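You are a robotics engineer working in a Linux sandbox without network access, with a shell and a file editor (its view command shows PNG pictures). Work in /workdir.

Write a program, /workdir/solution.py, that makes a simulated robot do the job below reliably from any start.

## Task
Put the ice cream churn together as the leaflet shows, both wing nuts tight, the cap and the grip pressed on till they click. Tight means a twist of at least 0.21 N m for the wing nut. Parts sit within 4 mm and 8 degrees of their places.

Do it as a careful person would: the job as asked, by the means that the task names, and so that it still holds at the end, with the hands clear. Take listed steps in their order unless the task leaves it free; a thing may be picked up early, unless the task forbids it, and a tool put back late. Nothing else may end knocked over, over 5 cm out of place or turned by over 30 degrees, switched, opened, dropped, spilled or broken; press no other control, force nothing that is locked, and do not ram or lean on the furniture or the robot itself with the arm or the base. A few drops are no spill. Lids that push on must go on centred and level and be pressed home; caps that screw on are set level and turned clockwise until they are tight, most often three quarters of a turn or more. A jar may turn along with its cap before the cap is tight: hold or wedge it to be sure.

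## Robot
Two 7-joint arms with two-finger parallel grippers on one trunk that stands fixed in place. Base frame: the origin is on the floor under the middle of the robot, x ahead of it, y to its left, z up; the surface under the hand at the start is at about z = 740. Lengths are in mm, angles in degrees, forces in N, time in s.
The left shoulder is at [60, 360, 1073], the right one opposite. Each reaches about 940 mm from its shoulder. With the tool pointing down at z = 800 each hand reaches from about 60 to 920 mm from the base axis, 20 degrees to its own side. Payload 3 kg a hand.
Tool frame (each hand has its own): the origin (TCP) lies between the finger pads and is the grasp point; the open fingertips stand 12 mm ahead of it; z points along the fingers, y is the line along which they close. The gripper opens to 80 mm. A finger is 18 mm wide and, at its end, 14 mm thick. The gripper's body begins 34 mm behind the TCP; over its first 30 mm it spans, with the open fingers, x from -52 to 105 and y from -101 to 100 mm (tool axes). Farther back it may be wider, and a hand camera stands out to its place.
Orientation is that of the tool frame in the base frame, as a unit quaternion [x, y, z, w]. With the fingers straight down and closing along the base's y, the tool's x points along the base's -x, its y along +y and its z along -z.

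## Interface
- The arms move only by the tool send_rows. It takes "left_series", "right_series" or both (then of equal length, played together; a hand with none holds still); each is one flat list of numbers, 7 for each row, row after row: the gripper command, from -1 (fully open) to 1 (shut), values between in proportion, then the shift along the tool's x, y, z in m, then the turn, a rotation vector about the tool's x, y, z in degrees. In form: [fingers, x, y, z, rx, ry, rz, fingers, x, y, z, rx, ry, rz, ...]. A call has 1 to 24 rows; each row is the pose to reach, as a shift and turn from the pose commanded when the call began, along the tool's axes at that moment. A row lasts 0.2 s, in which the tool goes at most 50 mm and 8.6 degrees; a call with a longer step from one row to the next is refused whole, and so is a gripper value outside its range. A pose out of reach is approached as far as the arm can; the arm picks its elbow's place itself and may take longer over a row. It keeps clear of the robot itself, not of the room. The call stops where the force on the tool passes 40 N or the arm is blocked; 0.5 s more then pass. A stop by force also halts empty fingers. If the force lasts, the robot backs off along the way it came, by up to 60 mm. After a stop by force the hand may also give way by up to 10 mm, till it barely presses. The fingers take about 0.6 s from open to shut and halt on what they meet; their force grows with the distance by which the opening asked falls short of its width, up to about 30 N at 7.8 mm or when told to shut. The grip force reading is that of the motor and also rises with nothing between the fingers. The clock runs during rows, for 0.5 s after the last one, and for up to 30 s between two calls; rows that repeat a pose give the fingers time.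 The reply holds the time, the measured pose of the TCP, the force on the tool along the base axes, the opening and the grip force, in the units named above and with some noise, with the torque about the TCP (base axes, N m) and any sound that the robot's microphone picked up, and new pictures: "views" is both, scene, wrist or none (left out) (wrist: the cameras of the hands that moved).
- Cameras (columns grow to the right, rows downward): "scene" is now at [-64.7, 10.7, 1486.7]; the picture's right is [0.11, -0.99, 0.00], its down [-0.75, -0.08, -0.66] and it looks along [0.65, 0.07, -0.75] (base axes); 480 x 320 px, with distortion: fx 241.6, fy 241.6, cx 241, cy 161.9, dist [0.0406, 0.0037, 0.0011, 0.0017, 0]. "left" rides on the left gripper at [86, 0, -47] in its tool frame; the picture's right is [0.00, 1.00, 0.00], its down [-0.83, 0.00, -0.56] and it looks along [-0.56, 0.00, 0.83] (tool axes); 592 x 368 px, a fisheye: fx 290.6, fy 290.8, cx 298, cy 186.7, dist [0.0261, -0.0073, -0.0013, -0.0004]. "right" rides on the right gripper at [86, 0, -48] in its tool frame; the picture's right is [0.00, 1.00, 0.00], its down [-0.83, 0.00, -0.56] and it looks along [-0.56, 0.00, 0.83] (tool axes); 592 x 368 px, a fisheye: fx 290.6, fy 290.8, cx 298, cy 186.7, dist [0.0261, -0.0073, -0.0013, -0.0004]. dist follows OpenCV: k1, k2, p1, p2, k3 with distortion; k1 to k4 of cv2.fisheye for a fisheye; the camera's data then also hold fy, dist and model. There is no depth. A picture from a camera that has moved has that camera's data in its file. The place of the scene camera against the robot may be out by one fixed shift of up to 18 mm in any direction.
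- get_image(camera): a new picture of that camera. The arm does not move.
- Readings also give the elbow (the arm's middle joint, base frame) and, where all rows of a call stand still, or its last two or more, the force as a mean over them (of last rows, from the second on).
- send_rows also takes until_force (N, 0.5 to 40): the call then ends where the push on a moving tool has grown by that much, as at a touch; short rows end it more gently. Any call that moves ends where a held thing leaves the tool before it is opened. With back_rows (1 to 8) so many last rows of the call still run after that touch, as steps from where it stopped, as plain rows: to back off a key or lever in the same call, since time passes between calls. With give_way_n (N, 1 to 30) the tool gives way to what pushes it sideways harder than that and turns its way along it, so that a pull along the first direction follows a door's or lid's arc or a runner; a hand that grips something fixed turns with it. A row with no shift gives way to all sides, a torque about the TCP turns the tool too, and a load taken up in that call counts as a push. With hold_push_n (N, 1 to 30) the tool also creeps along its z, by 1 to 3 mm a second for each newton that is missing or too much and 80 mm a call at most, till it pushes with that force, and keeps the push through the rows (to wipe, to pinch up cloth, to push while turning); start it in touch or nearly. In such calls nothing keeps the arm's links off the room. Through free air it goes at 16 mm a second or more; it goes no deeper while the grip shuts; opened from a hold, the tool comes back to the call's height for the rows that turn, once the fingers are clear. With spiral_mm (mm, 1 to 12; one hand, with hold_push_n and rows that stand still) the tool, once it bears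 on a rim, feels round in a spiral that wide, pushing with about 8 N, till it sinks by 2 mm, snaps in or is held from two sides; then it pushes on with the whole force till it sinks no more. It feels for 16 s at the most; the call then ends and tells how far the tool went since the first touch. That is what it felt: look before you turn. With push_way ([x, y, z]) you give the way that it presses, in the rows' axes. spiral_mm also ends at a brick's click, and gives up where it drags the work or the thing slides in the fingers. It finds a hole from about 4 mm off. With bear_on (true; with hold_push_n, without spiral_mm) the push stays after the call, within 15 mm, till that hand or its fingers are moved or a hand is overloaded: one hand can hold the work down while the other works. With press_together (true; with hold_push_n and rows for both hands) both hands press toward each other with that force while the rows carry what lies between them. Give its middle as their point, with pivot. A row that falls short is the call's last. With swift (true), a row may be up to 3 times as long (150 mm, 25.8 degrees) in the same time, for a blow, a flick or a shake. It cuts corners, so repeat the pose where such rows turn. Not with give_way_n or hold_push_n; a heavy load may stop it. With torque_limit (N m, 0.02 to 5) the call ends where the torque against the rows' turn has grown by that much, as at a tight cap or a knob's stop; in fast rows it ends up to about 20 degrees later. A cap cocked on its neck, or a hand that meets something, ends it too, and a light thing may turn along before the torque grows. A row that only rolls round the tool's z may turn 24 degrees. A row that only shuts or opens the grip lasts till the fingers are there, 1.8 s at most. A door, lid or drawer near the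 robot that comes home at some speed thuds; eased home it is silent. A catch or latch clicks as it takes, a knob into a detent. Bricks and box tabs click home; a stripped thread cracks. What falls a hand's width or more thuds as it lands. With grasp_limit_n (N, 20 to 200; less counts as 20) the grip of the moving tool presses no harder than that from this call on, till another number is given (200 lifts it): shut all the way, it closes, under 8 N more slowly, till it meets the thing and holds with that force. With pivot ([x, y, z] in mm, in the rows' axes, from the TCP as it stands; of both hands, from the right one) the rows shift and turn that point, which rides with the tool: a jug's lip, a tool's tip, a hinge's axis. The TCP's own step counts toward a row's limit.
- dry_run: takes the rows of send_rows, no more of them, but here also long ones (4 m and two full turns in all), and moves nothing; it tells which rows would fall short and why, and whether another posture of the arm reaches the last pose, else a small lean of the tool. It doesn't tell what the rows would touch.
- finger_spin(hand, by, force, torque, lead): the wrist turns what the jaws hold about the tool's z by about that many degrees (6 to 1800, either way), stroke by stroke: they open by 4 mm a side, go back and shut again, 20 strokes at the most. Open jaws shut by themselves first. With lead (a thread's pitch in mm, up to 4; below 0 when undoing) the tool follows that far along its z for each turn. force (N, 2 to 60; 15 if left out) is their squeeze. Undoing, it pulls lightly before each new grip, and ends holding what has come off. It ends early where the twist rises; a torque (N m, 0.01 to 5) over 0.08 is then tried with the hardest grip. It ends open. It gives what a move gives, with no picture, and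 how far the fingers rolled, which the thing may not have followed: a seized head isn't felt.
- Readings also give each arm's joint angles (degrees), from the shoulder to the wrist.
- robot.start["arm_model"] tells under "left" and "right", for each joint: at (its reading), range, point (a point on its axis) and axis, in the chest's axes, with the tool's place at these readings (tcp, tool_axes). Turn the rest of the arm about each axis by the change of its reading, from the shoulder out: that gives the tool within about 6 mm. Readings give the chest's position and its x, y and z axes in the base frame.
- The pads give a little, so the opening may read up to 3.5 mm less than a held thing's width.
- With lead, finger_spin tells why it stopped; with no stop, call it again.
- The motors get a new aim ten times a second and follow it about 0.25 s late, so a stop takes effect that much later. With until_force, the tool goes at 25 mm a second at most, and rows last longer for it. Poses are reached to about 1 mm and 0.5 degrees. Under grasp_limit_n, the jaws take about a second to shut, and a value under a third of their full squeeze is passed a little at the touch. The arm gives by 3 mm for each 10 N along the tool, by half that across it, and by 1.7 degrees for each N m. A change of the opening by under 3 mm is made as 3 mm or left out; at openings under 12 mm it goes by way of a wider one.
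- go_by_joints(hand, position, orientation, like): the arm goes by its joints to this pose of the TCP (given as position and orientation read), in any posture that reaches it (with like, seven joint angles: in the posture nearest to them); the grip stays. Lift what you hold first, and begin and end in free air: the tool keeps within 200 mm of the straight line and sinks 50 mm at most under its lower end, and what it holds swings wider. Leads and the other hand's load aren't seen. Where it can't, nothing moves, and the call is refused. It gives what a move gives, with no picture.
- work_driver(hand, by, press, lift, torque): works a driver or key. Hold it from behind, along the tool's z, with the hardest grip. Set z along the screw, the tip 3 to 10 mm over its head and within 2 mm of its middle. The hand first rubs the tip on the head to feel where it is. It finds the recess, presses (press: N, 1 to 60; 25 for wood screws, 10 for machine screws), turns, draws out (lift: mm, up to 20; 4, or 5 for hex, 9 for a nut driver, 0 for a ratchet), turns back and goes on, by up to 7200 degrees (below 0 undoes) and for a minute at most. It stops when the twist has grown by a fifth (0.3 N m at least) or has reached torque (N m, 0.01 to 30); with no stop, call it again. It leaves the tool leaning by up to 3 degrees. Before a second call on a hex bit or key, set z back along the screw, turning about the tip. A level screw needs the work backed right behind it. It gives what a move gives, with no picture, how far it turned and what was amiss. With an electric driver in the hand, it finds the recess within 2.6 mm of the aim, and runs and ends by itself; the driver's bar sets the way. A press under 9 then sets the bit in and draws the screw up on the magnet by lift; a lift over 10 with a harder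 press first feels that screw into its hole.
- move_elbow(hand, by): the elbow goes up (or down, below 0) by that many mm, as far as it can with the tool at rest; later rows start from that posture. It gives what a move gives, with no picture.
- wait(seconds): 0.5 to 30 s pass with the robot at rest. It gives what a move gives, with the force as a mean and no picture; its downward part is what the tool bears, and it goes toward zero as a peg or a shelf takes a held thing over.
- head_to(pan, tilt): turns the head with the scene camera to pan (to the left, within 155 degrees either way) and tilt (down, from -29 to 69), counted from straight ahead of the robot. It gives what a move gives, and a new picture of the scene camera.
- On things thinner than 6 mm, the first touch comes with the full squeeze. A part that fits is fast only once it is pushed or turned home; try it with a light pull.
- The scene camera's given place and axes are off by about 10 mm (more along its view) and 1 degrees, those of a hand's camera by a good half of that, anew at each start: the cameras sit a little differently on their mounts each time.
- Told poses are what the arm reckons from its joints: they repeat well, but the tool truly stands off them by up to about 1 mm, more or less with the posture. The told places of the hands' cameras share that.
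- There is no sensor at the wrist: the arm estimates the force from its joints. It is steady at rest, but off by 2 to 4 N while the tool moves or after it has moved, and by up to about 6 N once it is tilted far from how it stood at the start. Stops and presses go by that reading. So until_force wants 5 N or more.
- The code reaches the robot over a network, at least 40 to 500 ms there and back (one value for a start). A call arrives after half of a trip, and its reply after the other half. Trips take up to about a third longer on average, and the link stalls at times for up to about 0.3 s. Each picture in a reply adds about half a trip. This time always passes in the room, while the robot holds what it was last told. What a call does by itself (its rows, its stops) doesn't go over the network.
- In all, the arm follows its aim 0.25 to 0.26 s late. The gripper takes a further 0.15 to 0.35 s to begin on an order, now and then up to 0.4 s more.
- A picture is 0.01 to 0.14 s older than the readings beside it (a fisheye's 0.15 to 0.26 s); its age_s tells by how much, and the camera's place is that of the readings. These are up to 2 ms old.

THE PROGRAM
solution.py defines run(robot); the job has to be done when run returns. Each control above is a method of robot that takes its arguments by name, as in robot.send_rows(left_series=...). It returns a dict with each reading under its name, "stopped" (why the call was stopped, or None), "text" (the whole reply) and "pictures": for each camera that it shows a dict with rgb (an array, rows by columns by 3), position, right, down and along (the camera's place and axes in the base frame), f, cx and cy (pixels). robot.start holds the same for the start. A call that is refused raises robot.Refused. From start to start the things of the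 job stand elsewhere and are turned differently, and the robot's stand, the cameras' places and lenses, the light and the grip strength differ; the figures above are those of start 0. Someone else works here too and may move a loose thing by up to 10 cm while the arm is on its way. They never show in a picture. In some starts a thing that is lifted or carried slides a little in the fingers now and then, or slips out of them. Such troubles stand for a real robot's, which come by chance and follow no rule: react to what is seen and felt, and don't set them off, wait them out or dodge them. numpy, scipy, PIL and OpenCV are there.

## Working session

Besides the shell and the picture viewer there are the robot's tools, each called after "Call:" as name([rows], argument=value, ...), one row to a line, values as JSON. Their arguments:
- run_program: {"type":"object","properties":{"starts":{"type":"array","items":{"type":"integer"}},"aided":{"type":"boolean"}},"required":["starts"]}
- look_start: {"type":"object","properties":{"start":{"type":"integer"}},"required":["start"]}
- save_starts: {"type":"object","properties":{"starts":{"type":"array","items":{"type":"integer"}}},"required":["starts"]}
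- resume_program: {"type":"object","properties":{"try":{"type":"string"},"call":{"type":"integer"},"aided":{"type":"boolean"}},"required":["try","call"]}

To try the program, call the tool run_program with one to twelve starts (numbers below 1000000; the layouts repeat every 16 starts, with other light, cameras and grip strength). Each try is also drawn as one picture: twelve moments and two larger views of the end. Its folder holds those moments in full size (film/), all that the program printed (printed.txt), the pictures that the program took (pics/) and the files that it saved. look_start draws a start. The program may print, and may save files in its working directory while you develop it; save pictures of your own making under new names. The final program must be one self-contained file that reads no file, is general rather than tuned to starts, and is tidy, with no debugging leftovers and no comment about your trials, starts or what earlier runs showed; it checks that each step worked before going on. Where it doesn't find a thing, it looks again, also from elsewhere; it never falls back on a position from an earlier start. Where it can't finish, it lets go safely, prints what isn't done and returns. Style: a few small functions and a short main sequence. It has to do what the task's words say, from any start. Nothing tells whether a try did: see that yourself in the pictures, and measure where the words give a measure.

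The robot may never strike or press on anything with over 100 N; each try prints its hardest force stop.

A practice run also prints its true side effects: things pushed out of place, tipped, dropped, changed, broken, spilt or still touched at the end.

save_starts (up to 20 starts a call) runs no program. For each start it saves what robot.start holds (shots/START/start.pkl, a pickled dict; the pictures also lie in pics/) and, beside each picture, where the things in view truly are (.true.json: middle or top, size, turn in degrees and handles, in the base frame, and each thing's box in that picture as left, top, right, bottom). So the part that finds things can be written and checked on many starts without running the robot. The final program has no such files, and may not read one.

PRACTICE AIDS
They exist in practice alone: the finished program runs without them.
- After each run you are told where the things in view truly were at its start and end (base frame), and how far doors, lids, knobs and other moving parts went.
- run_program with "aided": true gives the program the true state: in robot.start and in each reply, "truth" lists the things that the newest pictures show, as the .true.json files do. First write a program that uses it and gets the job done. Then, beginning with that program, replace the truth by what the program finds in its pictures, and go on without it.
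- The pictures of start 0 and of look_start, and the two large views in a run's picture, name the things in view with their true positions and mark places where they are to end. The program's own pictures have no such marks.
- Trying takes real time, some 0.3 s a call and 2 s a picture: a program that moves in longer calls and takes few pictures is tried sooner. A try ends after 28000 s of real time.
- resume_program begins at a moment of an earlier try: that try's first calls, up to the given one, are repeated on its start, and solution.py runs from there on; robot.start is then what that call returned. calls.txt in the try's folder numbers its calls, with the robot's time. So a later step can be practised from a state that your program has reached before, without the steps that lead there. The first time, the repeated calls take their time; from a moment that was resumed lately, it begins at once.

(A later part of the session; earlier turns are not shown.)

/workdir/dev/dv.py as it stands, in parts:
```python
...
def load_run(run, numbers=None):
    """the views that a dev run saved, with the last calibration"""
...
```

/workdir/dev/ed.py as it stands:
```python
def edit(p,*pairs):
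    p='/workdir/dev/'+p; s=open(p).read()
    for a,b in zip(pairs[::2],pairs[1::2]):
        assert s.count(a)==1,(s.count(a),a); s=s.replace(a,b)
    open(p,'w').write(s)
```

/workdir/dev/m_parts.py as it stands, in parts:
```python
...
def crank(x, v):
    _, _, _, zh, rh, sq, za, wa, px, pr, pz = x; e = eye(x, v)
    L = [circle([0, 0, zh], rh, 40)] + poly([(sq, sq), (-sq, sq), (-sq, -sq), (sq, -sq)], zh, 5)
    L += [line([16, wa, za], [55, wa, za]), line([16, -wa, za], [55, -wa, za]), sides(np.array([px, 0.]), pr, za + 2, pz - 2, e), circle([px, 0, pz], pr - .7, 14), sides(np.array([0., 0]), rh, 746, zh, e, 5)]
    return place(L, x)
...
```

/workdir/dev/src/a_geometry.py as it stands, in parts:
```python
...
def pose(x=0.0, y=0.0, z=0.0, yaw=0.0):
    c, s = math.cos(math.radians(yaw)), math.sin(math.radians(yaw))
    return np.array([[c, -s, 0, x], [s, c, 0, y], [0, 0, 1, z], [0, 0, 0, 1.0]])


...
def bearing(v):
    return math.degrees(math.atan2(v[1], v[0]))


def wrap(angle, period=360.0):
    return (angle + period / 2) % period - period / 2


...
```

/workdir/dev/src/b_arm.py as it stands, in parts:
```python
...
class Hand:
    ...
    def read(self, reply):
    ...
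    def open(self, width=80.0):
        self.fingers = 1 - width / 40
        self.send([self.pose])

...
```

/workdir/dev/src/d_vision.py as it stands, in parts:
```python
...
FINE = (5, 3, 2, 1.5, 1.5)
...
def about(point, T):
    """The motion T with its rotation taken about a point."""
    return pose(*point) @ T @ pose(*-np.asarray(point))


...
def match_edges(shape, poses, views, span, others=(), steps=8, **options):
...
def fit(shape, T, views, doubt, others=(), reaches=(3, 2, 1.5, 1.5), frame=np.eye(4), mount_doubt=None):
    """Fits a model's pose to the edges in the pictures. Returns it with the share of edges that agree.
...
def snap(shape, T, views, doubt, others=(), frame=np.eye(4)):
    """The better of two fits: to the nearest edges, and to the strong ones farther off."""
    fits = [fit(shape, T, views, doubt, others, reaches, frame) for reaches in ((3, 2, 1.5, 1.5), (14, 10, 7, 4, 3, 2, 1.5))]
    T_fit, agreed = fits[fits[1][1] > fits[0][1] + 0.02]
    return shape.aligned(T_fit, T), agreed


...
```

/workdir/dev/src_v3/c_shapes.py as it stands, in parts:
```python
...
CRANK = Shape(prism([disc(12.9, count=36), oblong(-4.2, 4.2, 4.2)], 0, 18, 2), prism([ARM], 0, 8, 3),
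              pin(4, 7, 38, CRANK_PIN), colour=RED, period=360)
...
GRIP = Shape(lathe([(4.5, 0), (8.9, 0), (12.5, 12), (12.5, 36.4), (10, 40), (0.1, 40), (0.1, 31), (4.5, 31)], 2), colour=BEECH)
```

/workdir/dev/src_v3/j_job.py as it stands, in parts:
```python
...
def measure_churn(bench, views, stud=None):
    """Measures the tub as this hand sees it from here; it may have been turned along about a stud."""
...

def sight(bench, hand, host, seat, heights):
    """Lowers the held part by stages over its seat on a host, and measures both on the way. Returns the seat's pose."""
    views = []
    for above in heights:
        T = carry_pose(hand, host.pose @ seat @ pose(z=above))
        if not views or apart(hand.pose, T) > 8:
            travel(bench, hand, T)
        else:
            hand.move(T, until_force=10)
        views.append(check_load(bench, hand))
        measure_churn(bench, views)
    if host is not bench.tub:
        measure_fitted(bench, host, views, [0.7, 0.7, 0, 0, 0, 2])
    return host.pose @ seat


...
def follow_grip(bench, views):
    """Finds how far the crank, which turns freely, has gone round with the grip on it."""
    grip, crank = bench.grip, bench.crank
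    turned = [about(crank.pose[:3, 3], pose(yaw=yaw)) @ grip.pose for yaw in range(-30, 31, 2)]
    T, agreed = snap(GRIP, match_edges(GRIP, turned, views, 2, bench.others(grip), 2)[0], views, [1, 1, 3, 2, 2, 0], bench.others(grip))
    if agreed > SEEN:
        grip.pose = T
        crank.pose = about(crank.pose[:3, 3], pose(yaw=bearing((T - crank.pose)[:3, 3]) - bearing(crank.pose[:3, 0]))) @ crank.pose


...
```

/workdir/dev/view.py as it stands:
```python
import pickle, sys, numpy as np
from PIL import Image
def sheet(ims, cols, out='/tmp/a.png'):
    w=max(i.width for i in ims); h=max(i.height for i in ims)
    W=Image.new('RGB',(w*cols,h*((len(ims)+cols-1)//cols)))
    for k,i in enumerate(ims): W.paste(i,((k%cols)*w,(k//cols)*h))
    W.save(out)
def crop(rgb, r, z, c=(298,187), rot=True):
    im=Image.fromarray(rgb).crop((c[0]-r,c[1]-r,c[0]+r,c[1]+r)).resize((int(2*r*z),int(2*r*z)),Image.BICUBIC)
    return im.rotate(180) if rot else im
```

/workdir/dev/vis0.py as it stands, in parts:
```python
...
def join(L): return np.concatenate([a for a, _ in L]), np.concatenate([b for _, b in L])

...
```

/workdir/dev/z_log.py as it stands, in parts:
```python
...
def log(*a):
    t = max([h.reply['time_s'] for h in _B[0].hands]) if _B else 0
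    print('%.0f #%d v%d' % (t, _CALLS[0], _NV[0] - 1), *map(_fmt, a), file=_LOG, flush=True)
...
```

```bash
cd /workdir/dev; cat z_log.py z_tr.py rep.py sv.py dv.py ed.py; ls ../runs | tail -30
```

```text
# ---- DEV ONLY
import pickle, time as _time, sys as _sys, functools, traceback
np.set_printoptions(precision=1, suppress=True, linewidth=200)
_LOG = open('log.txt', 'w'); _NV = [0]; _T0 = _time.time(); _B = []; _CALLS = [0]; _LAST = [None]
def _fmt(x):
    if isinstance(x, (float, np.floating)): return '%.2f' % x
    if isinstance(x, np.ndarray) and x.shape == (4, 4): return '<%.1f %.1f %.1f y%.1f l%.1f>' % (*x[:3, 3], bearing(x[:3, 0]), lean(x))
    if isinstance(x, Part): return x.name
    if isinstance(x, Hand): return x.side
    if isinstance(x, Transfer): return 'Tr(%s yp%s w%.0f goal%s)' % (x.hand.side, np.round(yaw_pitch(x.goal @ x.tool)), x.hold.width, _fmt(x.goal)) + ' c%.0f' % x.cost
    if isinstance(x, tuple): return '(' + ' '.join(map(_fmt, x)) + ')'
    return str(x)
def log(*a):
    t = max([h.reply['time_s'] for h in _B[0].hands]) if _B else 0
    print('%.0f #%d v%d' % (t, _CALLS[0], _NV[0] - 1), *map(_fmt, a), file=_LOG, flush=True)
class _Proxy:
    def __init__(s, robot): s._r = robot; s.start = robot.start; s.Refused = robot.Refused
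    def __getattr__(s, n):
        f = getattr(s._r, n)
        def g(**k):
            if _CALLS[0] > 2200 or _time.time() - _T0 > 5000: raise RuntimeError('watchdog')
            r = f(**k); _CALLS[0] += 1; _LAST[0] = r
            extra = [l for l in r['text'].split('\n') if l and not l.startswith(('left_', 'right_', 'time_s', 'chest', 'head ', 'pictures', 'views', 'left joints allow', 'right joints allow', 'stopped in', 'hardest press', 'stops so far'))]
            if r.get('stopped') or extra:
                side = 'left' if 'left_series' in k or k.get('hand') == 'left' else 'right'
                log('   >', n, (r.get('stopped') or '').split(';')[0][8:110], '|'.join(extra)[:300], 'F', np.array(r.get(side + '_contact_force', 0)), 'z', r.get(side + '_position', [0] * 3)[2])
            return r
        return g
def _state(b): return dict(clicks=[h.clicks for h in b.hands], fell=[p.fell for p in b.parts], parts=[(p.pose, p.fitted) for p in b.parts], mount=[h.mount for h in b.hands], tint=[h.table_tint for h in b.hands])
_look = Hand.look
def _look2(self):
    v = _look(self); pic = dict(self.reply['pictures'][self.side]); pic['rgb'] = cv2.imencode('.png', pic['rgb'])[1]
    d = dict(pic=pic, pose=self.pose, width=self.width, side=self.side, t=self.reply['time_s'], by=_sys._getframe(1).f_code.co_name,
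             load=_B[0].parts.index(self.load) if self.load else None, state=_state(_B[0]), truth=self.reply.get('truth'))
    v.number = _NV[0]; _NV[0] += 1
    pickle.dump(d, open('v%03d.pkl' % v.number, 'wb'))
    return v
Hand.look = _look2
_binit = Bench.__init__
def _binit2(self, robot): _binit(self, _Proxy(robot)); _B[:] = [self]
Bench.__init__ = _binit2
def checkpoint(b, name):
    pickle.dump(dict(_state(b), top=b.top, walls=b.walls, fingers=[h.fingers for h in b.hands], calls=_CALLS[0], at=[h.pose for h in b.hands],
                     loads=[(b.parts.index(h.load), h.grasp) if h.load else None for h in b.hands]), open(f'cp_{name}.pkl', 'wb'))
    log('CHECKPOINT', name, 'real %.0f' % (_time.time() - _T0))
def restore(robot, path):
    b = Bench(robot); c = pickle.load(open('/workdir/runs/' + path + '.pkl', 'rb'))
    for p, (T, f) in zip(b.parts, c['parts']): p.pose, p.fitted = T, f
    for h, m, t, f, l in zip(b.hands, c['mount'], c['tint'], c['fingers'], c['loads']):
        h.mount, h.table_tint, h.fingers = m, t, f
        if l: h.hold(b.parts[l[0]], l[1])
    assert all(np.linalg.norm(h.pose - T) < 1.5 for h, T in zip(b.hands, c['at'])), 'replay diverged'
    for h, n in zip(b.hands, c.get('clicks', [int(b.cap.fitted), 0])): h.clicks = n
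    b.top, b.walls, _CALLS[0] = c['top'], c['walls'], c['calls']
    return b
def trace(name, show=lambda a, k, r: ()):
    f = globals()[name]
    @functools.wraps(f)
    def g(*a, **k):
        try: r = f(*a, **k)
        except Failed as e: log(name, 'FAILED', e); raise
        log(name, *[x for x in a if isinstance(x, (Part, Hand))], '->', r, *show(a, k, r)); return r
    globals()[name] = g
def _g(h): return np.r_[h.grasp[:3, 3], turn_of(h.grasp @ turn([0, 180, 0]))].round(2).tolist() if h.load else None
for _n, _s in dict(roomier_place=None, find_again=lambda a, k, r: (a[1].pose,), approach=lambda a, k, r: (a[1].pose,), take=lambda a, k, r: ('w', a[2].hand.width),
                   measure_load=lambda a, k, r: (_g(a[0]),), set_down=None, find=None).items():
    if _n in globals(): trace(_n, *([_s] if _s else []))
def _off(a, k, r): return ('off %.2f %.2f %.1f' % tuple((a[0].load.pose - a[1])[:3, 3]), a[0].force) if a[0].load else ()
trace('sight', lambda a, k, r: ('tub', a[0].tub.pose)); trace('steer', _off); trace('slide_on', lambda a, k, r: _off(a[1:], k, r)); trace('lower_dasher'); trace('lower_lid', lambda a, k, r: _off(a[1:], k, r))
trace('inspect', lambda a, k, r: (a[2].pose, 'tub', a[0].tub.pose, *([a[0].dasher.pose] if a[0].dasher.fitted else []), *([a[0].crank.pose] if a[0].crank.fitted else []))); trace('seated'); trace('shake_lid')
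trace('regrip', lambda a, k, r: (a[2].pose, 'w', a[1].width, 'tub', a[0].tub.pose)); trace('run_down', lambda a, k, r: (a[0].width,)); trace('tighten', lambda a, k, r: ('idle', np.mean(a[2]), np.std(a[2]), 'Mz', _TW[:], a[0].width))
trace('place'); trace('true_crank', lambda a, k, r: (askew(a[0]),)); trace('drag_churn', lambda a, k, r: (a[0].tub.pose,)); trace('put_aside'); trace('look_for', lambda a, k, r: (a[1].part.pose,)); trace('press_cap'); trace('press_grip'); trace('screw_down', lambda a, k, r: (a[1].pose,)); trace('touch', lambda a, k, r: (r.pose,))
_TW = []; _spin = spin
def spin(h, c, a, step=22.5, **k):
    r = _spin(h, c, a, step, **k)
    if a == 4: _TW.append(int(round(100 * h.torque[2])))
    else: _TW.clear()
    return r
_send = Hand.send
def _send2(h, *a, **k):
    r = _send(h, *a, **k)
    if _sys._getframe(3).f_code.co_name.startswith('press_'): log('  press z %.1f' % h.pose[2, 3], h.force, np.hypot(*h.torque[:2]))
    return r
Hand.send = _send2
_install = install; _survey = survey
def install(b, step): _install(b, step); checkpoint(b, step.part.name.split()[-1] + str(b.parts.index(step.part)))
def survey(b): _survey(b); checkpoint(b, 'survey')
_nm = Planner.next_move
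def _nm2(self, *a):
    try: r = _nm(self, *a)
    except Failed as e: log('plan FAILED', e); raise
    log('plan', self.part, self.part.pose, r); return r
Planner.next_move = _nm2
_mc = measure_churn
def measure_churn(b, *a):
    T = b.tub.pose; _mc(b, *a)
    if not alike(T, b.tub.pose, 6, 6): log('churn MOVED', T, b.tub.pose)
_shut = Hand.shut
def _shut2(h): _shut(h); log('shut', h.width)
Hand.shut = _shut2
_mr = make_room
def make_room(b, p):
    t = _time.time(); r = _mr(b, p)
    if r or _time.time() - t > 10: log('make_room', p, '->', r, 'real %.0f' % (_time.time() - t))
    return r
"""rep.py run start... : the unusual lines of the logs"""
import sys,re,glob
run=sys.argv[1]
for d in sorted(glob.glob(f'/workdir/runs/{run}_start*'),key=lambda d:int(d.split('start')[1])):
    if sys.argv[2:] and d.split('start')[1] not in sys.argv[2:]: continue
    L=open(d+'/log.txt').read().split('\n'); print('==',d.split('/')[-1],' '.join(re.findall(r'CHECKPOINT (\S+)',' '.join(L))[-1:]), L[-2][:12])
    out=[]
    for i,l in enumerate(L):
        if re.search(r'FAILED|left the tool|heard: (?!snap)|blocked|passed its limit|out of reach|(take|seated|slide_on|lower_\w+) \w+( nut)? -> False|shake|MOVED|leant|put_aside|look_for|roomier_place -> Tr',l):
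            if 'left the tool' in l and 'run_down' in L[i+1]: continue
            out.append('  '+l[:150])
    print('\n'.join(out[:7]+(['  ...%d more'%(len(out)-10)]+out[-3:] if len(out)>10 else out[7:])))
"""sv.py size cols run/part:view ... : pictures with the model as believed just after them; a run holds on for the later items"""
from dv import *
z=int(sys.argv[1]); cols=int(sys.argv[2]); ims=[]; names='tub lid yoke crank can nut0 nut1 grip bush dasher cap'.split()
for item in sys.argv[3:]:
    if '/' in item: r,item=item.split('/'); run=r.replace('_','_start')
    a=item.split(':'); k=int(a[-1]); V,H,b=load_run(run,{k,k+1}); v=V[k]
    if len(a)==1: ims.append(Image.fromarray(v.rgb).rotate(180).resize((z,z*368//592),Image.BICUBIC)); continue
    idx=[names.index(n) for n in a[0].split(',') if n in names]; nxt=V.get(k+1,v)
    P=[nxt.poses[i] if nxt.d['load']!=i and v.d['load']!=i and '<' not in a[0] and nxt.poses[i] is not None else v.poses[i] for i in idx]; idx=[i for i,T in zip(idx,P) if T is not None]; P=[T for T in P if T is not None]
    oth=[(p.shape,T) for j,(p,T) in enumerate(zip(b.parts,v.poses)) if j not in idx and T is not None and j!=v.d['load']]
    box=None
    if a[0].endswith('@'):
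        c=v.project(apply(v.tool,[[0,0,18]]))[0].astype(int); box=np.r_[c-85,c+85].clip(0)
    ims.append(overlay(v,[(b.parts[i].shape,T) for i,T in zip(idx,P)],z,others=oth,box=box))
sheet(ims,cols)
import pickle, time, glob, sys, os, json
from PIL import Image
from view import sheet
for f in sorted(glob.glob('/workdir/dev/src/[a-y]_*.py')): exec(compile(open(f).read(), f, 'exec'))
np.set_printoptions(precision=2, suppress=True, linewidth=200)
class FH:
    def __init__(s, side): s.side = side; s.mount = np.zeros(6); s.load = None; s.table_tint = None
def mkview(d, H):
    h = H[d['side']]; h.pose = d['pose']; h.width = d['width']; h.load = None
    v = View(d['pic'], h)
    if h.table_tint is None:
        t = v.tint()[0][v.open_mask() > 0]; h.table_tint = complex(np.median(t.real), np.median(t.imag))
    return v
def hands(): return {'left': FH('left'), 'right': FH('right')}
NAMES = {'churn tub': 'tub', 'cream can': 'can', 'churn dasher': 'dasher', 'can lid': 'lid', 'churn yoke': 'yoke', 'bearing bush': 'bush', 'churn crank': 'crank', 'wing nut': 'nut', 'shaft cap': 'cap', 'crank grip': 'grip'}
def shape_of(n): return globals()[n.upper()]
def true_pose(t):
    n = NAMES[t['name']]; S = shape_of(n)
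    R = pose(yaw=t['yaw']) @ (turn([0, -t['tilt'], 0]) if n == 'grip' else turn([t['tilt'], 0, 0]))
    return pose(*(np.array(t['centre']) - R[:3, :3] @ S.middle + (0.5 * UP if n in ('can', 'cap', 'grip') else 0))) @ R
def truth_of(s):
    tr = {}
    for f in glob.glob(f'/workdir/shots/{s}/pics/*.true.json'):
        j = json.load(open(f))
        for t in (j if isinstance(j, list) else j['things']):
            if t['name'] in NAMES: tr[(t['name'], tuple(t['centre']))] = t
    return list(tr.values())
def overlay(v, items, z=400, pad=10, others=(), box=None):
    uv = np.concatenate([v.edges(S, T, others)[1] for S, T in items] + [np.zeros((0, 2))])
    if box is None:
        if not len(uv): return Image.new('RGB', (z, z))
        lo = np.maximum(uv.min(0) - pad, 0).astype(int); hi = np.minimum(uv.max(0) + pad, [592, 368]).astype(int)
    else: lo, hi = np.array(box[:2]), np.array(box[2:])
    im = v.rgb[lo[1]:hi[1], lo[0]:hi[0]]; k = z / max(im.shape[:2])
    im = cv2.resize(im, None, fx=k, fy=k, interpolation=cv2.INTER_CUBIC)
    for p in (uv - lo + 0.5) * k - 0.5: cv2.circle(im, (int(p[0] * 16), int(p[1] * 16)), 16, (255, 0, 255), -1, cv2.LINE_AA, 4)
    return Image.fromarray(im).rotate(180)
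def load8(s, run='008', mounts=True):
    o = pickle.load(open(f'/workdir/runs/{run}_start{s}/over.pkl', 'rb')); H = hands()
    over = [mkview(d, H) for d in o['over']]; cal = [mkview(d, H) for d in o['cal']]
    if mounts:
        for k, m in pickle.load(open('/workdir/dev/mounts.pkl', 'rb'))[s].items(): H[k].mount = m
    return o, H, over, cal
def close13():
    c = pickle.load(open('/workdir/runs/004_start13/close.pkl', 'rb')); st = pickle.load(open('/workdir/shots/13/start.pkl', 'rb'))
    H = hands(); H['right'].mount = np.array([-0.72, -1.13, -5.48, 0.02, -0.18, -0.31])
    if os.path.exists('/workdir/dev/m13.npy'): H['left'].mount = np.load('/workdir/dev/m13.npy')
    def told(p):
        T = np.eye(4); T[:3, :3] = np.array([p['right'], p['down'], p['along']]).T; T[:3, 3] = p['position']; return T
    cam = {}
    for s in H:
        T = np.eye(4); T[:3, :3] = Rotation.from_quat(st[s + '_orientation']).as_matrix(); T[:3, 3] = st[s + '_position']
        cam[s] = inverse(T) @ told(st['pictures'][s]); mkview(dict(side=s, pic=st['pictures'][s], pose=T, width=80), H)
    V = {}
    for k, ps in c.items():
        side = 'left' if k in ('dasher', 'dasher_b', 'lid', 'bush', 'nut') else 'right'
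        V[k] = [mkview(dict(side=side, pic=p, pose=told(p) @ inverse(cam[side]), width=80), H) for p in ps]
    V['dasher'] += V.pop('dasher_b'); V['bush'] = V['bush'][:1]
    P = {}
    for t in truth_of(13):
        if NAMES[t['name']] != 'nut' or t['centre'][0] > 700: P[NAMES[t['name']]] = true_pose(t)
    return H, V, P
class FakeRobot:
    def __init__(s, start): s.start = pickle.load(open(f'/workdir/shots/{start}/start.pkl', 'rb'))
def true_bench(s):
    b = Bench(FakeRobot(s)); nuts = list(b.nuts)
    tr = truth_of(s)
    if s < 12:
        o, H, over, cal = load8(s); tr = o['truth']
    for t in tr:
        n = NAMES.get(t['name'])
        if n is None: continue
        p = nuts.pop(0) if n == 'nut' else getattr(b, n); p.pose = true_pose(t)
        if n == 'grip': p.pose = p.pose @ pose(yaw=90 if (p.pose @ pose(yaw=90))[2, 1] > 0 else -90)
    if s < 12: b.map_table(over + cal)
    return b
class LP: pass
def load_run(run, numbers=None):
    """the views that a dev run saved, with the last calibration"""
    fs = sorted(glob.glob(f'/workdir/runs/{run}/v*.pkl')); H = hands(); V = {}
    last = pickle.load(open(fs[-1], 'rb'))['state']; b = Bench(FakeRobot(0))
    for h, m, t in zip(H.values(), last['mount'], last['tint']): h.mount, h.table_tint = m, t
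    for f in fs:
        k = int(f[-7:-4])
        if numbers is not None and k not in numbers: continue
        d = pickle.load(open(f, 'rb')); d['pic']['rgb'] = cv2.imdecode(d['pic']['rgb'], 1); v = mkview(d, H)
        v.d = d; v.poses = [p for p, _ in d['state']['parts']]
        if d['load'] is not None: v.load = [(b.parts[d['load']].shape, v.poses[d['load']])]
        V[k] = v
    return V, H, b
def surveyed(layout):
    f = [f for f in sorted(glob.glob('/workdir/runs/*/cp_survey.pkl')) if int(f.split('start')[1].split('/')[0].split('_')[0]) % 16 == layout][-1]
    c = pickle.load(open(f, 'rb')); b = Bench(FakeRobot(0))
    for p, (T, fit_) in zip(b.parts, c['parts']): p.pose = T
    b.top, b.walls = c['top'], c['walls']
    return b
def edit(p,*pairs):
    p='/workdir/dev/'+p; s=open(p).read()
    for a,b in zip(pairs[::2],pairs[1::2]):
        assert s.count(a)==1,(s.count(a),a); s=s.replace(a,b)
    open(p,'w').write(s)
040_start56
040_start57
040_start58
040_start59
040_start60
040_start61
040_start62
040_start63
041_start57
042_start51
043_start51
043_start57
043_start67
043_start73
044_start51
044_start57
044_start67
044_start73
045_start105
045_start64
045_start65
045_start66
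045_start68
045_start69
045_start70
045_start71
045_start72
045_start83
045_start89
045_start99
```

```bash
cd /workdir/dev; grep -n "CHECKPOINT crank" ../runs/045_start89/log.txt; awk '/CHECKPOINT bush/{f=1} f' ../runs/045_start89/log.txt | grep -v "measure_load\|  press z" | cut -c1-220 | head -60
```

```text
288:1102 #574 v149 CHECKPOINT crank3 real 1850
1042 #543 v139 CHECKPOINT bush8 real 1748
1042 #543 v139 plan crank <672.6 -117.1 741.2 y-20.7 l0.0> (Tr(right yp[124.   0.] w26 goal<631.5 103.8 899.8 y124.4 l0.0>) c35 True)
1054 #546 v140 find_again crank -> True <673.1 -118.2 740.5 y-20.3 l0.0>
1061 #550 v142 approach crank -> True <674.1 -118.6 739.7 y-20.3 l0.0>
1062 #551 v142 shut 24.80
1064 #553 v143 take crank -> True w 24.80
1080 #560 v146 sight right dasher -> <633.4 104.4 899.6 y123.4 l0.0> tub <632.6 103.7 739.9 y125.8 l0.0>
1087 #564 v146 steer right -> None off -0.12 0.23 19.0 [ 0.6 -1.  -1.8]
1087 #565 v146    > send_rows in row 4 (right hand): the force on the tool changed by as much as was asked  F [ 1.4 -0.6 -0.2] z 938.70
1093 #568 v147 slide_on right -> True off -0.70 0.04 -0.4 [1.1 0.3 3. ]
1102 #574 v149 inspect right crank -> True <633.2 103.5 899.9 y125.5 l1.1> tub <632.9 103.6 739.7 y124.9 l0.0> <633.2 103.2 757.7 y126.2 l0.0> <633.2 103.5 899.9 y125.5 l1.1>
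1102 #574 v149 seated right -> True
1102 #574 v149 place -> True
1102 #574 v149 CHECKPOINT crank3 real 1850
1102 #574 v149 plan cap <776.2 -221.8 740.6 y0.9 l0.0> (Tr(right yp[66. -0.] w20 goal<633.2 103.2 917.4 y36.2 l0.0>) c2 True)
1108 #576 v150 find_again cap -> True <777.1 -223.0 740.3 y0.9 l0.0>
1114 #580 v152 approach cap -> True <777.2 -222.9 740.3 y0.9 l0.0>
1116 #581 v152 shut 19.00
1118 #583 v153 take cap -> True w 19.00
1133 #590 v156 sight right dasher -> <633.2 103.2 917.6 y34.6 l0.0> tub <633.0 103.7 739.9 y124.8 l0.0>
1139 #594 v156 steer right -> None off -0.09 0.04 8.8 [ 1.4 -1.  -0.6]
1139 #595 v156    > send_rows in row 7 (right hand): the force on the tool changed by as much as was asked  F [ 1.2 -1.5  0.3] z 934.60
1142 #596 v157 slide_on right -> True off 0.24 -0.06 2.1 [ 1.1 -1.4  0.2]
1148 #601 v159 inspect right cap -> True <633.2 103.5 919.6 y34.6 l0.5> tub <632.7 103.6 739.7 y124.8 l0.0> <633.0 103.2 757.7 y124.6 l0.0> <633.0 103.4 900.1 y125.1 l1.0>
1148 #601 v159 seated right -> True
1148 #601 v159 place -> True
1150 #603 v159    > send_rows in row 17 (right hand): the force on the tool changed by as much as was asked  F [ 1.8 -1.1 -1.1] z 949.10
1154 #603 v159 touch -> right <633.5 104.1 949.1 y-59.7 l179.8>
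1162 #613 v159    > send_rows  heard: snap F [-1.5 -3.  21.1] z 947.80
1164 #614 v159 press_cap cap -> None
1164 #614 v159 CHECKPOINT cap10 real 1962
1164 #614 v159 plan grip <601.7 -234.7 752.4 y170.6 l90.0> (Tr(left yp[-150.  -60.] w25 goal<549.7 -175.0 741.5 y120.0 l10.0>) c179 False)
1182 #619 v160 find_again grip -> True <600.0 -235.8 752.3 y169.7 l90.0>
1189 #623 v162 approach grip -> True <600.0 -235.4 752.7 y169.8 l90.0>
1191 #624 v162 shut 23.70
1193 #626 v163 take grip -> True w 23.70
1206 #632 v164 set_down left -> None
1206 #632 v164 plan grip <558.9 -168.5 740.0 y120.1 l0.0> (Tr(left yp[-40.   0.] w25 goal<599.6 151.0 907.1 y155.1 l0.0>) c1 True)
1211 #634 v165 find_again grip -> False <549.8 -177.3 739.6 y120.1 l0.0>
1211 #634 v165 approach grip -> False <549.8 -177.3 739.6 y120.1 l0.0>
1211 #634 v165 take grip -> False w 36.60
1211 #634 v165 plan grip <549.8 -177.3 739.6 y120.1 l0.0> (Tr(left yp[-40.  -0.] w25 goal<599.6 151.0 907.1 y125.1 l0.0>) c3 True)
1215 #636 v166 find_again grip -> True <550.4 -177.3 739.6 y120.1 l0.0>
1222 #640 v168 approach grip -> True <550.2 -177.6 739.5 y120.1 l0.0>
1223 #641 v168 shut 24.50
1225 #643 v169 take grip -> True w 24.50
1240 #650 v172 sight left crank -> <599.0 149.9 907.3 y124.9 l1.0> tub <632.0 102.5 740.0 y124.7 l0.0>
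1246 #654 v172 steer left -> None off 0.28 -0.03 30.8 [ 1.4  0.  -1.3]
1246 #655 v172    > send_rows in row 6 (left hand): the force on the tool changed by as much as was asked  F [ 1.2 -0.4  0. ] z 966.30
1249 #657 v172    > send_rows in row 4 (left hand): the force on the tool changed by as much as was asked heard: pop F [0.5 0.8 1.5] z 965.70
1251 #659 v172    > send_rows in row 3 (left hand): the force on the tool changed by as much as was asked  F [0.3 1.1 2.1] z 965.10
1253 #660 v172    > send_rows  the left tool went since the first touch: [-4.7, -2.3, -2.2] F [-0.6  0.7  7.2] z 963.10
1269 #661 v172    > send_rows in row 4 (left hand): the force on the tool changed by as much as was asked  F [-0.2 -0.5  2.7] z 964.10
1271 #662 v172    > send_rows  the left tool went since the first touch: [-5.3, -2.1, -1.0] F [ 2.  -0.6  5.7] z 963.20
1287 #662 v172 slide_on left -> False off -9.47 -3.35 24.2 [ 2.  -0.6  5.7]
1297 #669 v175 sight left crank -> <599.1 150.0 907.2 y124.8 l1.0> tub <632.0 102.6 739.9 y124.6 l0.0>
1304 #673 v175 steer left -> None off -0.46 0.28 31.2 [ 1.2 -0.2 -1.8]
1304 #674 v175    > send_rows in row 4 (left hand): the force on the tool changed by as much as was asked  F [ 0.9  0.1 -0.3] z 965.50
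1307 #676 v175    > send_rows in row 4 (left hand): the force on the tool changed by as much as was asked  F [-0.2  0.7  2.5] z 965.20
1309 #678 v175    > send_rows in row 4 (left hand): the force on the tool changed by as much as was asked  F [0.6 0.5 2.3] z 965.10
```

```bash
cd /workdir/dev; python3 sv.py 330 4 '045_89/grip,crank:170' 'crank:171' 'crank:172' 'crank:175' 'crank:184' 'crank:187' 170 187
```

```text
(no output)
```

View /tmp/a.png

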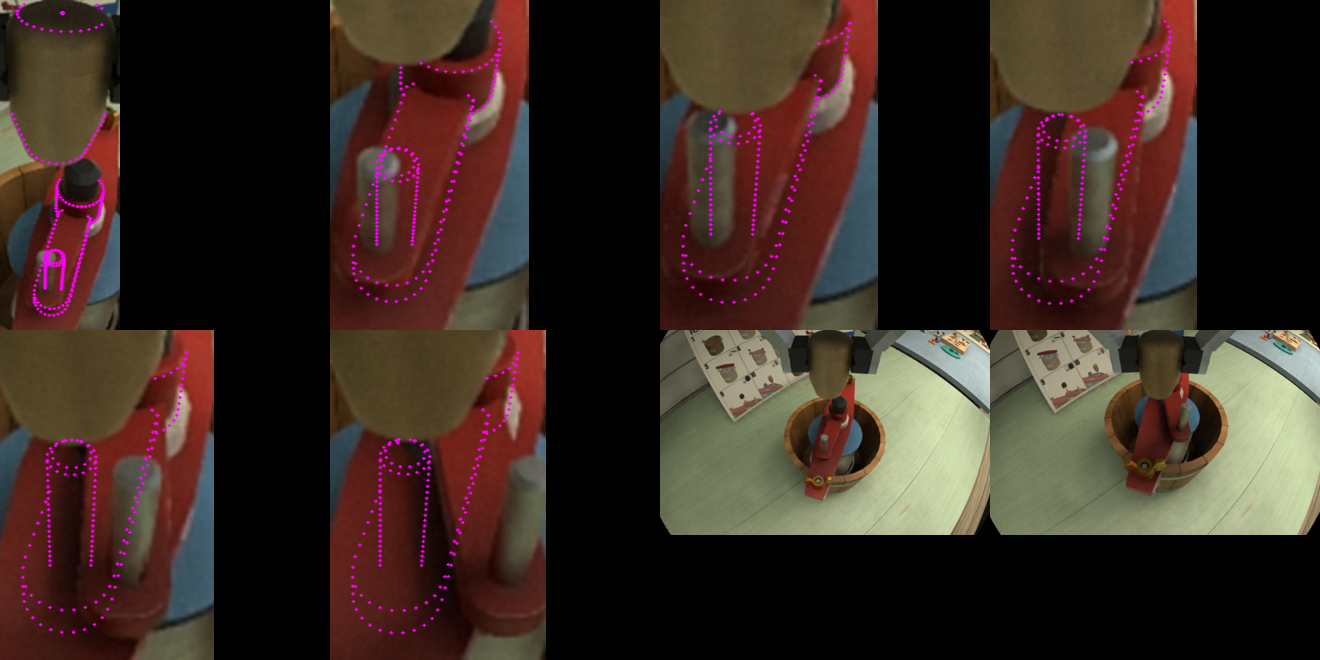

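```bash
cd /workdir/dev; cat > t_crank.py <<'E'
from dv import *
import re
def sw(b,part,views,others,span=1,steps=2):
    turned = [about(part.pose[:3, 3], pose(yaw=yaw)) @ part.pose for yaw in range(-60, 61, 2)]
    return match_edges(part.shape, turned, views, span, others, steps)[0]
for run in sys.argv[1:]:
  for d in sorted(glob.glob(f'/workdir/runs/{run}_start*')):
    L=open(d+'/log.txt').read()
    out=[]
    for k in map(int,re.findall(r'v(\d+) sight \w+ crank',L)):
        V,H,b=load_run(d.split('/')[-1],{k-2,k-1,k})
        v=V[k]
        for p,T in zip(b.parts,v.poses): p.pose=T
        others=[(p.shape,p.pose) for p in b.parts if p not in (b.crank,b.grip) and p.pose is not None]
        res=[]
        for views in ([V[k-2]],[V[k-2],V[k-1]],[V[k-2],V[k-1],V[k]]):
            T=sw(b,b.crank,views,others); T,a=fit(CRANK,T,views,[.7,.7,0,0,0,2],others,FINE)
            res.append('%.1f(%.2f)'%(wrap(bearing(T[:3,0])-bearing(b.crank.pose[:3,0])),a))
        T,a=fit(CRANK,b.crank.pose,views,[.7,.7,0,0,0,2],others,FINE)
        out.append(' '.join(res)+' old %.1f(%.2f)'%(wrap(bearing(T[:3,0])-bearing(b.crank.pose[:3,0])),a))
    if out: print(d.split('/')[-1],'\n      '.join(out[:7]),flush=True)
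E
time python3 t_crank.py 045 040
```

```text
045_start105 0.5(0.46) 0.4(0.55) 0.2(0.55) old 0.2(0.56)
045_start64 -0.5(0.63) -0.5(0.65) -0.6(0.65) old -0.5(0.64)
045_start65 0.5(0.62) 0.6(0.64) 0.4(0.58) old 0.4(0.58)
045_start66 -0.3(0.55) -0.5(0.50) -0.3(0.50) old -0.3(0.50)
045_start69 1.0(0.63) 1.0(0.61) 0.9(0.61) old 0.9(0.62)
045_start71 -1.2(0.55) -1.2(0.54) -1.1(0.55) old -1.1(0.55)
      -0.7(0.61) -0.7(0.54) -0.5(0.56) old -0.5(0.56)
045_start72 1.0(0.58) 0.9(0.59) 0.9(0.61) old 0.9(0.61)
045_start83 -0.8(0.54) -0.8(0.52) -0.9(0.51) old -0.9(0.51)
045_start89 -3.6(0.57) -3.7(0.64) -3.6(0.64) old 0.6(0.24)
      6.2(0.58) 6.1(0.55) 6.1(0.55) old 1.3(0.26)
      11.2(0.64) 11.2(0.66) 11.3(0.65) old 0.1(0.21)
      21.6(0.61) 21.6(0.67) 21.7(0.64) old 1.4(0.20)
045_start99 0.5(0.57) 0.8(0.56) 0.9(0.56) old 0.9(0.56)
040_start53 -0.1(0.61) -0.0(0.62) -0.0(0.65) old -0.0(0.64)
040_start54 -0.5(0.57) 0.0(0.58) -0.2(0.59) old -0.2(0.59)
040_start55 -0.5(0.75) -0.4(0.76) -0.4(0.70) old -0.4(0.70)
040_start56 0.6(0.67) 0.6(0.65) 0.6(0.64) old 0.6(0.64)
040_start58 0.6(0.58) 0.6(0.60) 0.6(0.59) old 0.6(0.59)
040_start59 0.6(0.59) 0.5(0.54) 0.5(0.55) old 0.5(0.54)
040_start60 0.2(0.57) 0.3(0.57) 0.3(0.60) old 0.3(0.60)
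040_start61 0.9(0.61) 1.0(0.53) 0.7(0.56) old 0.6(0.56)
040_start62 0.0(0.69) 0.0(0.70) -0.0(0.65) old -0.0(0.65)
040_start63 -0.2(0.70) -0.3(0.70) -0.3(0.67) old -0.2(0.67)
real	0m34.987s
user	0m35.037s
sys	0m0.048s
```

```bash
cd /workdir/dev; python3 - <<'E'
from ed import edit
edit('src/j_job.py',
'''def sight(bench, hand, host, seat, heights):''',
'''def swung(bench, part, views):
    """The best match for the crank or its grip, which go round freely."""
    turned = [about(bench.crank.pose[:3, 3], pose(yaw=yaw)) @ part.pose for yaw in range(-40, 41, 2)]
    return match_edges(part.shape, turned, views, 1.5, bench.others(part), 2)[0]


def sight(bench, hand, host, seat, heights):''',
'''        measure_churn(bench, views)
    if host is not bench.tub:''',
'''        measure_churn(bench, views)
        if host is bench.crank:
            host.pose = swung(bench, host, views)
    if host is not bench.tub:''',
'''    """Finds how far the crank, which turns freely, has gone round with the grip on it."""
    grip, crank = bench.grip, bench.crank
    turned = [about(crank.pose[:3, 3], pose(yaw=yaw)) @ grip.pose for yaw in range(-30, 31, 2)]
    T, agreed = snap(GRIP, match_edges(GRIP, turned, views, 2, bench.others(grip), 2)[0], views, [1, 1, 3, 2, 2, 0], bench.others(grip))
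''','''    """Finds how far the crank has gone round with the grip on it."""
    grip, crank = bench.grip, bench.crank
    T, agreed = snap(GRIP, swung(bench, grip, views), views, [1, 1, 3, 2, 2, 0], bench.others(grip))
''')
E
awk '/CHECKPOINT cap/{f=1} f' ../runs/045_start69/log.txt | grep -v "measure_load\|find_again\|approach\|shut" | cut -c1-190 | tail -52
```

```text
1754 #827 v246 inspect left grip -> False <559.3 11.6 905.0 y-96.8 l1.6> tub <566.4 69.8 740.0 y-95.8 l0.0> <566.0 68.9 758.0 y-97.2 l0.0> <565.7 69.5 900.6 y-96.8 l2.7>
1754 #827 v246 seated left -> False
1775 #836 v250 find -> None
1775 #836 v250 look_for -> None <587.0 -74.0 752.3 y-178.1 l90.0>
1775 #836 v250 roomier_place grip -> Tr(left yp[-96. -10.] w24 goal<560.0 100.0 740.0 y-95.8 l0.0>) c100
1800 #845 v252 drag_churn -> None <562.0 89.1 739.9 y-97.3 l0.0>
1800 #845 v252 make_room grip -> True real 41
1800 #845 v252 plan grip <587.0 -74.0 752.3 y-178.1 l90.0> (Tr(right yp[90. 30.] w25 goal<673.4 -482.1 752.5 y180.0 l90.0>) c372 False)
1838 #855 v256 take grip -> True w 24.00
1838 #856 v256    > send_rows in row 7 (right hand): the held thing left the tool heard: thud F [ 1.1  0.5 -1.3] z 901.00
1841 #856 v256 set_down FAILED the grip slipped out of the fingers
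1841 #856 v256 place FAILED the grip slipped out of the fingers
1856 #862 v259 inspect left grip -> False <554.3 31.6 904.7 y-98.0 l4.4> tub <562.0 88.9 740.0 y-97.1 l0.0> <561.5 88.0 758.0 y-98.5 l0.0> <561.3 88.6 900.6 y-98.1 l2.7>
1856 #862 v259 seated left -> False
1878 #871 v263 find -> None
1878 #871 v263 look_for -> None <615.7 -37.9 752.5 y-138.1 l90.0>
1878 #871 v263 plan grip <615.7 -37.9 752.5 y-138.1 l90.0> (Tr(right yp[90. 30.] w25 goal<673.4 -482.1 752.5 y-180.0 l90.0>) c348 False)
1911 #881 v267 take grip -> True w 24.00
1925 #886 v268    > send_rows in row 13 (right hand): the force on the tool changed by as much as was asked  F [ 0.8 -0.2 -0.3] z 758.80
1930 #888 v268 set_down right -> None
1930 #888 v268 plan grip <673.4 -482.1 752.5 y-180.0 l90.0> (Tr(right yp[120.  35.] w25 goal<699.0 -126.3 741.5 y-150.0 l10.0>) c160 False)
1951 #897 v272 take grip -> True w 24.00
1966 #904 v273 set_down right -> None
1966 #904 v273 plan grip <699.0 -126.3 740.0 y-150.0 l0.0> (Tr(right yp[67.  0.] w25 goal<553.1 30.9 905.9 y-128.1 l0.0>) c12 True)
1978 #911 v276    > send_rows in row 1 (right hand): the force on the tool passed its limit at 40 N (the readings are from after the  F [0.2 0.3 0.3] z 770.60
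1982 #913 v277 take grip -> True w 24.00
1996 #920 v280 sight right crank -> <554.9 30.9 905.8 y-127.2 l2.7> tub <562.4 87.7 739.8 y-97.0 l0.0>
2002 #924 v280 steer right -> None off -0.22 -1.24 30.5 [-0.3  0.  -0.8]
2008 #926 v281 slide_on right -> True off 0.72 -0.35 0.1 [-0.7 -0.1  3.8]
2015 #931 v283 inspect right grip -> True <555.2 30.0 907.1 y-129.3 l1.5> tub <562.2 87.9 739.6 y-97.1 l0.0> <561.7 87.1 757.6 y-98.5 l0.0> <562.0 88.9 900.3 y-96.6 l2.7>
2015 #931 v283 seated right -> True
2015 #931 v283 place -> True
2019 #933 v283    > send_rows in row 17 (right hand): the force on the tool changed by as much as was asked  F [-0.4  0.4  0. ] z 955.50
2023 #933 v283 touch -> right <559.0 57.2 955.5 y-6.6 l168.5>
2024 #934 v283   press z 955.3 [-1.1  0.7  4.1] 0.22
2025 #935 v283   press z 955.1 [-2.1 -0.8  8.2] 0.19
2026 #936 v283   press z 955.0 [-2.6 -1.8 12. ] 0.17
2027 #937 v283   press z 954.9 [-1.8 -2.1 14.2] 0.22
2028 #938 v283   press z 954.8 [-2.9 -3.4 17.5] 0.19
2029 #939 v283   press z 954.7 [-3.7 -4.5 21.5] 0.21
2030 #940 v283   press z 954.6 [-4.8 -5.8 25.4] 0.22
2031 #941 v283   press z 954.5 [-5.9 -7.  29.3] 0.23
2032 #942 v283   press z 954.4 [-6.9 -8.3 33.3] 0.23
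2033 #943 v283   press z 954.1 [-7.5 -9.3 33.8] 0.07
2034 #944 v283   press z 953.9 [-6.6 -8.9 34.8] 0.07
2034 #945 v283    > send_rows  heard: snap F [ -6.  -10.2  34.9] z 953.70
2035 #945 v283   press z 953.7 [ -6.  -10.2  34.9] 0.18
2036 #946 v283   press z 965.9 [0.6 0.  0.6] 0.09
2040 #949 v285 inspect right grip -> True <555.6 31.8 905.7 y-99.2 l1.9> tub <562.2 87.8 739.4 y-97.2 l0.0> <561.7 87.0 757.4 y-98.6 l0.0> <562.0 88.8 900.1 y-96.4 l2.7>
2040 #949 v285 true_crank right -> None 0.78
2040 #949 v285 press_grip grip -> None
2040 #949 v285 CHECKPOINT grip7 real 2976
```

```bash
cd /workdir/dev; grep -n -B4 -A4 "#911" ../runs/045_start69/log.txt | cut -c1-250; sed -n 909,914p ../runs/045_start69/calls.txt | cut -c1-250; grep -c "passed its limit" ../runs/04[0-5]*/log.txt | grep -v ":0"; python3 sv.py 330 4 '045_69/grip:274' 'grip:275' 'grip:276' 'grip:277'
```

```text
467-1966 #904 v273 set_down right -> None
468-1966 #904 v273 plan grip <699.0 -126.3 740.0 y-150.0 l0.0> (Tr(right yp[67.  0.] w25 goal<553.1 30.9 905.9 y-128.1 l0.0>) c12 True)
469-1971 #906 v274 find_again grip -> True <697.8 -126.0 740.0 y-150.0 l0.0>
470-1978 #910 v276 approach grip -> True <697.9 -126.0 739.9 y-150.0 l0.0>
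471:1978 #911 v276    > send_rows in row 1 (right hand): the force on the tool passed its limit at 40 N (the readings are from after the  F [0.2 0.3 0.3] z 770.60
472:1980 #911 v276 shut 24.50
473-1982 #913 v277 measure_load right -> 0.52 [4.22, -1.23, 31.25, -7.97, 1.03, -164.82]
474-1982 #913 v277 take grip -> True w 24.00
475-1990 #916 v278 measure_load right -> 0.68 [0.15, -0.68, 35.22, -0.73, -0.35, -164.98]
476-1993 #918 v279 measure_load right -> 0.57 [0.37, -0.61, 35.37, -1.02, -0.32, -164.98]
909 1977.7 s send_rows
910 1978.5 s send_rows
911 1979.8 s send_rows
912 1981.0 s send_rows
913 1981.8 s send_rows
914 1987.9 s send_rows
../runs/045_start69/log.txt:1
```

View /tmp/a.png

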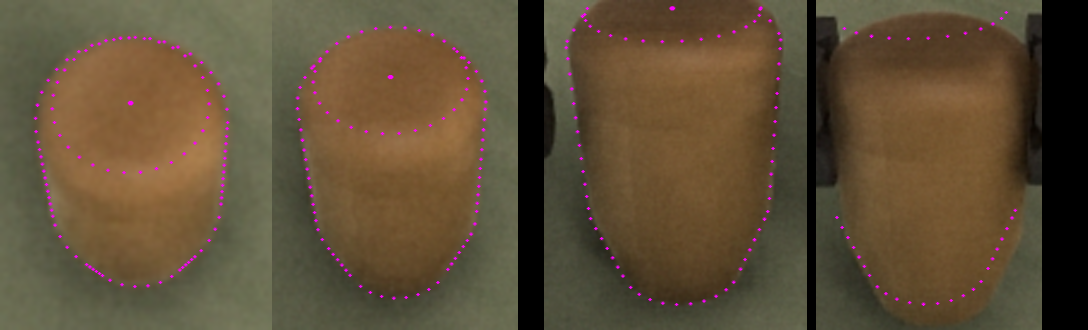

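```bash
cd /workdir/dev; grep -v "measure_load\|find_again\|approach\|shut" ../runs/045_start70/log.txt | cut -c1-200 | head -14; grep -h -B3 "the can slipped" ../runs/0[34]*/log.txt | grep "left the tool\|take can" | cut -c1-170; ls ../runs/045_start70/ | grep -v pkl; cat t_lying.py | head -30
```

```text
76 #32 v13 find -> None
76 #32 v13 CHECKPOINT survey real 114
76 #32 v13 plan can <607.8 250.1 741.1 y-0.1 l0.0> (Tr(left yp[-45.   0.] w3 goal<622.8 -81.3 754.0 y0.1 l0.0>) c26 True)
108 #42 v17 take can -> True w 4.30
108 #43 v17    > send_rows in row 17 (left hand): the held thing left the tool  F [-0.3 -1.3  0.8] z 950.50
113 #43 v17 sight FAILED the can slipped out of the fingers
113 #43 v17 place FAILED the can slipped out of the fingers
129 #49 v20 inspect right can -> False <620.0 -83.2 754.1 y-90.1 l2.1> tub <622.8 -81.4 740.0 y-90.2 l0.0>
129 #49 v20 seated right -> False
236 #89 v34 find -> None
236 #89 v34 look_for -> None <994.2 613.3 780.0 y-141.9 l90.0>
236 #89 v34 plan can <994.2 613.3 780.0 y-141.9 l90.0> (None False)
236 #89 v34 place FAILED the can could not be taken
249 #94 v37 inspect right can -> False <622.7 -83.9 755.8 y-89.8 l1.7> tub <622.8 -81.5 740.3 y-89.8 l0.0>
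157 #51 v20 take can -> True w 4.60
159 #54 v21    > send_rows in row 10 (left hand): the held thing left the tool  F [0.7 0.2 1.6] z 956.70
106 #39 v16 take can -> True w 4.00
108 #42 v17    > send_rows in row 19 (left hand): the held thing left the tool  F [-1.4 -0.5 -0.1] z 984.40
108 #42 v17 take can -> True w 4.30
108 #43 v17    > send_rows in row 17 (left hand): the held thing left the tool  F [-0.3 -1.3  0.8] z 950.50
114 #42 v17 take can -> True w 4.80
114 #43 v17    > send_rows in row 7 (left hand): the held thing left the tool  F [ 0.1  1.6 -0.8] z 900.80
calls.txt
film
film.png
log.txt
pics
printed.txt
solution.py
from dv import *
import re
rows=[]
for d in sorted(glob.glob('/workdir/runs/0[34][0-9]_start*/log.txt')):
    if int(d.split('/')[3][:3])<33: continue
    L=open(d).read().split('\n'); w=None
    for i,l in enumerate(L):
        m=re.search(r'plan wing nut .* w(\d+) goal',l)
        if m: w=int(m.group(1))
        m=re.match(r'\d+ #\d+ v(\d+) approach wing nut -> True <(\S+) (\S+) (\S+) y(\S+) l(\S+)>',l)
        if m and float(m.group(6))>60:
            k=int(m.group(1)); v=pickle.load(open(d[:-7]+'v%03d.pkl'%k,'rb'))
            x,y,z,yaw,tl=map(float,m.groups()[1:]); T=pose(x,y,748.2,yaw)@turn([tl,0,0])
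            tk=next(q for q in L[i+1:] if ' take ' in q)
            nxt=' '.join(L[i+1:i+8])
            tool=v['pose']; tips=apply(inverse(tool)@T,[[16.4,0,14.2],[-16.4,0,14.2]])
            ang=abs(wrap(yaw_pitch(tool)[0]+90-yaw,180))
            rows.append((round(yaw_pitch(tool)[1]),round(ang),w,'ok ' if 'True' in tk else 'BAD',tk.split()[-1],'slip' if 'slip' in nxt else '',d.split('/')[3][:3]+'_'+d.split('start')[1][:-8],k,'z%.1f'%z,'low %.1f'%(lowest(tool,gripper_boxes(40))[:2].min()-740), tips[:,[0,2]].mean(0).round(1)))
rows.sort(key=lambda r:(r[1]>10,r[0]))
import collections
c=collections.Counter((r[0],r[3]) for r in rows if r[1]<=10); print(sorted(c.items()))
seen=set()
for r in rows:
    if r[1]>10 or r[3]=='BAD' or (r[0],r[3]) not in seen: print(*r)
    seen.add((r[0],r[3]))
```

```bash
cd /workdir/dev; python3 sv.py 440 3 '045_70/18' 19 21 22 23 24 25 26 27
```

```text
(no output)
```

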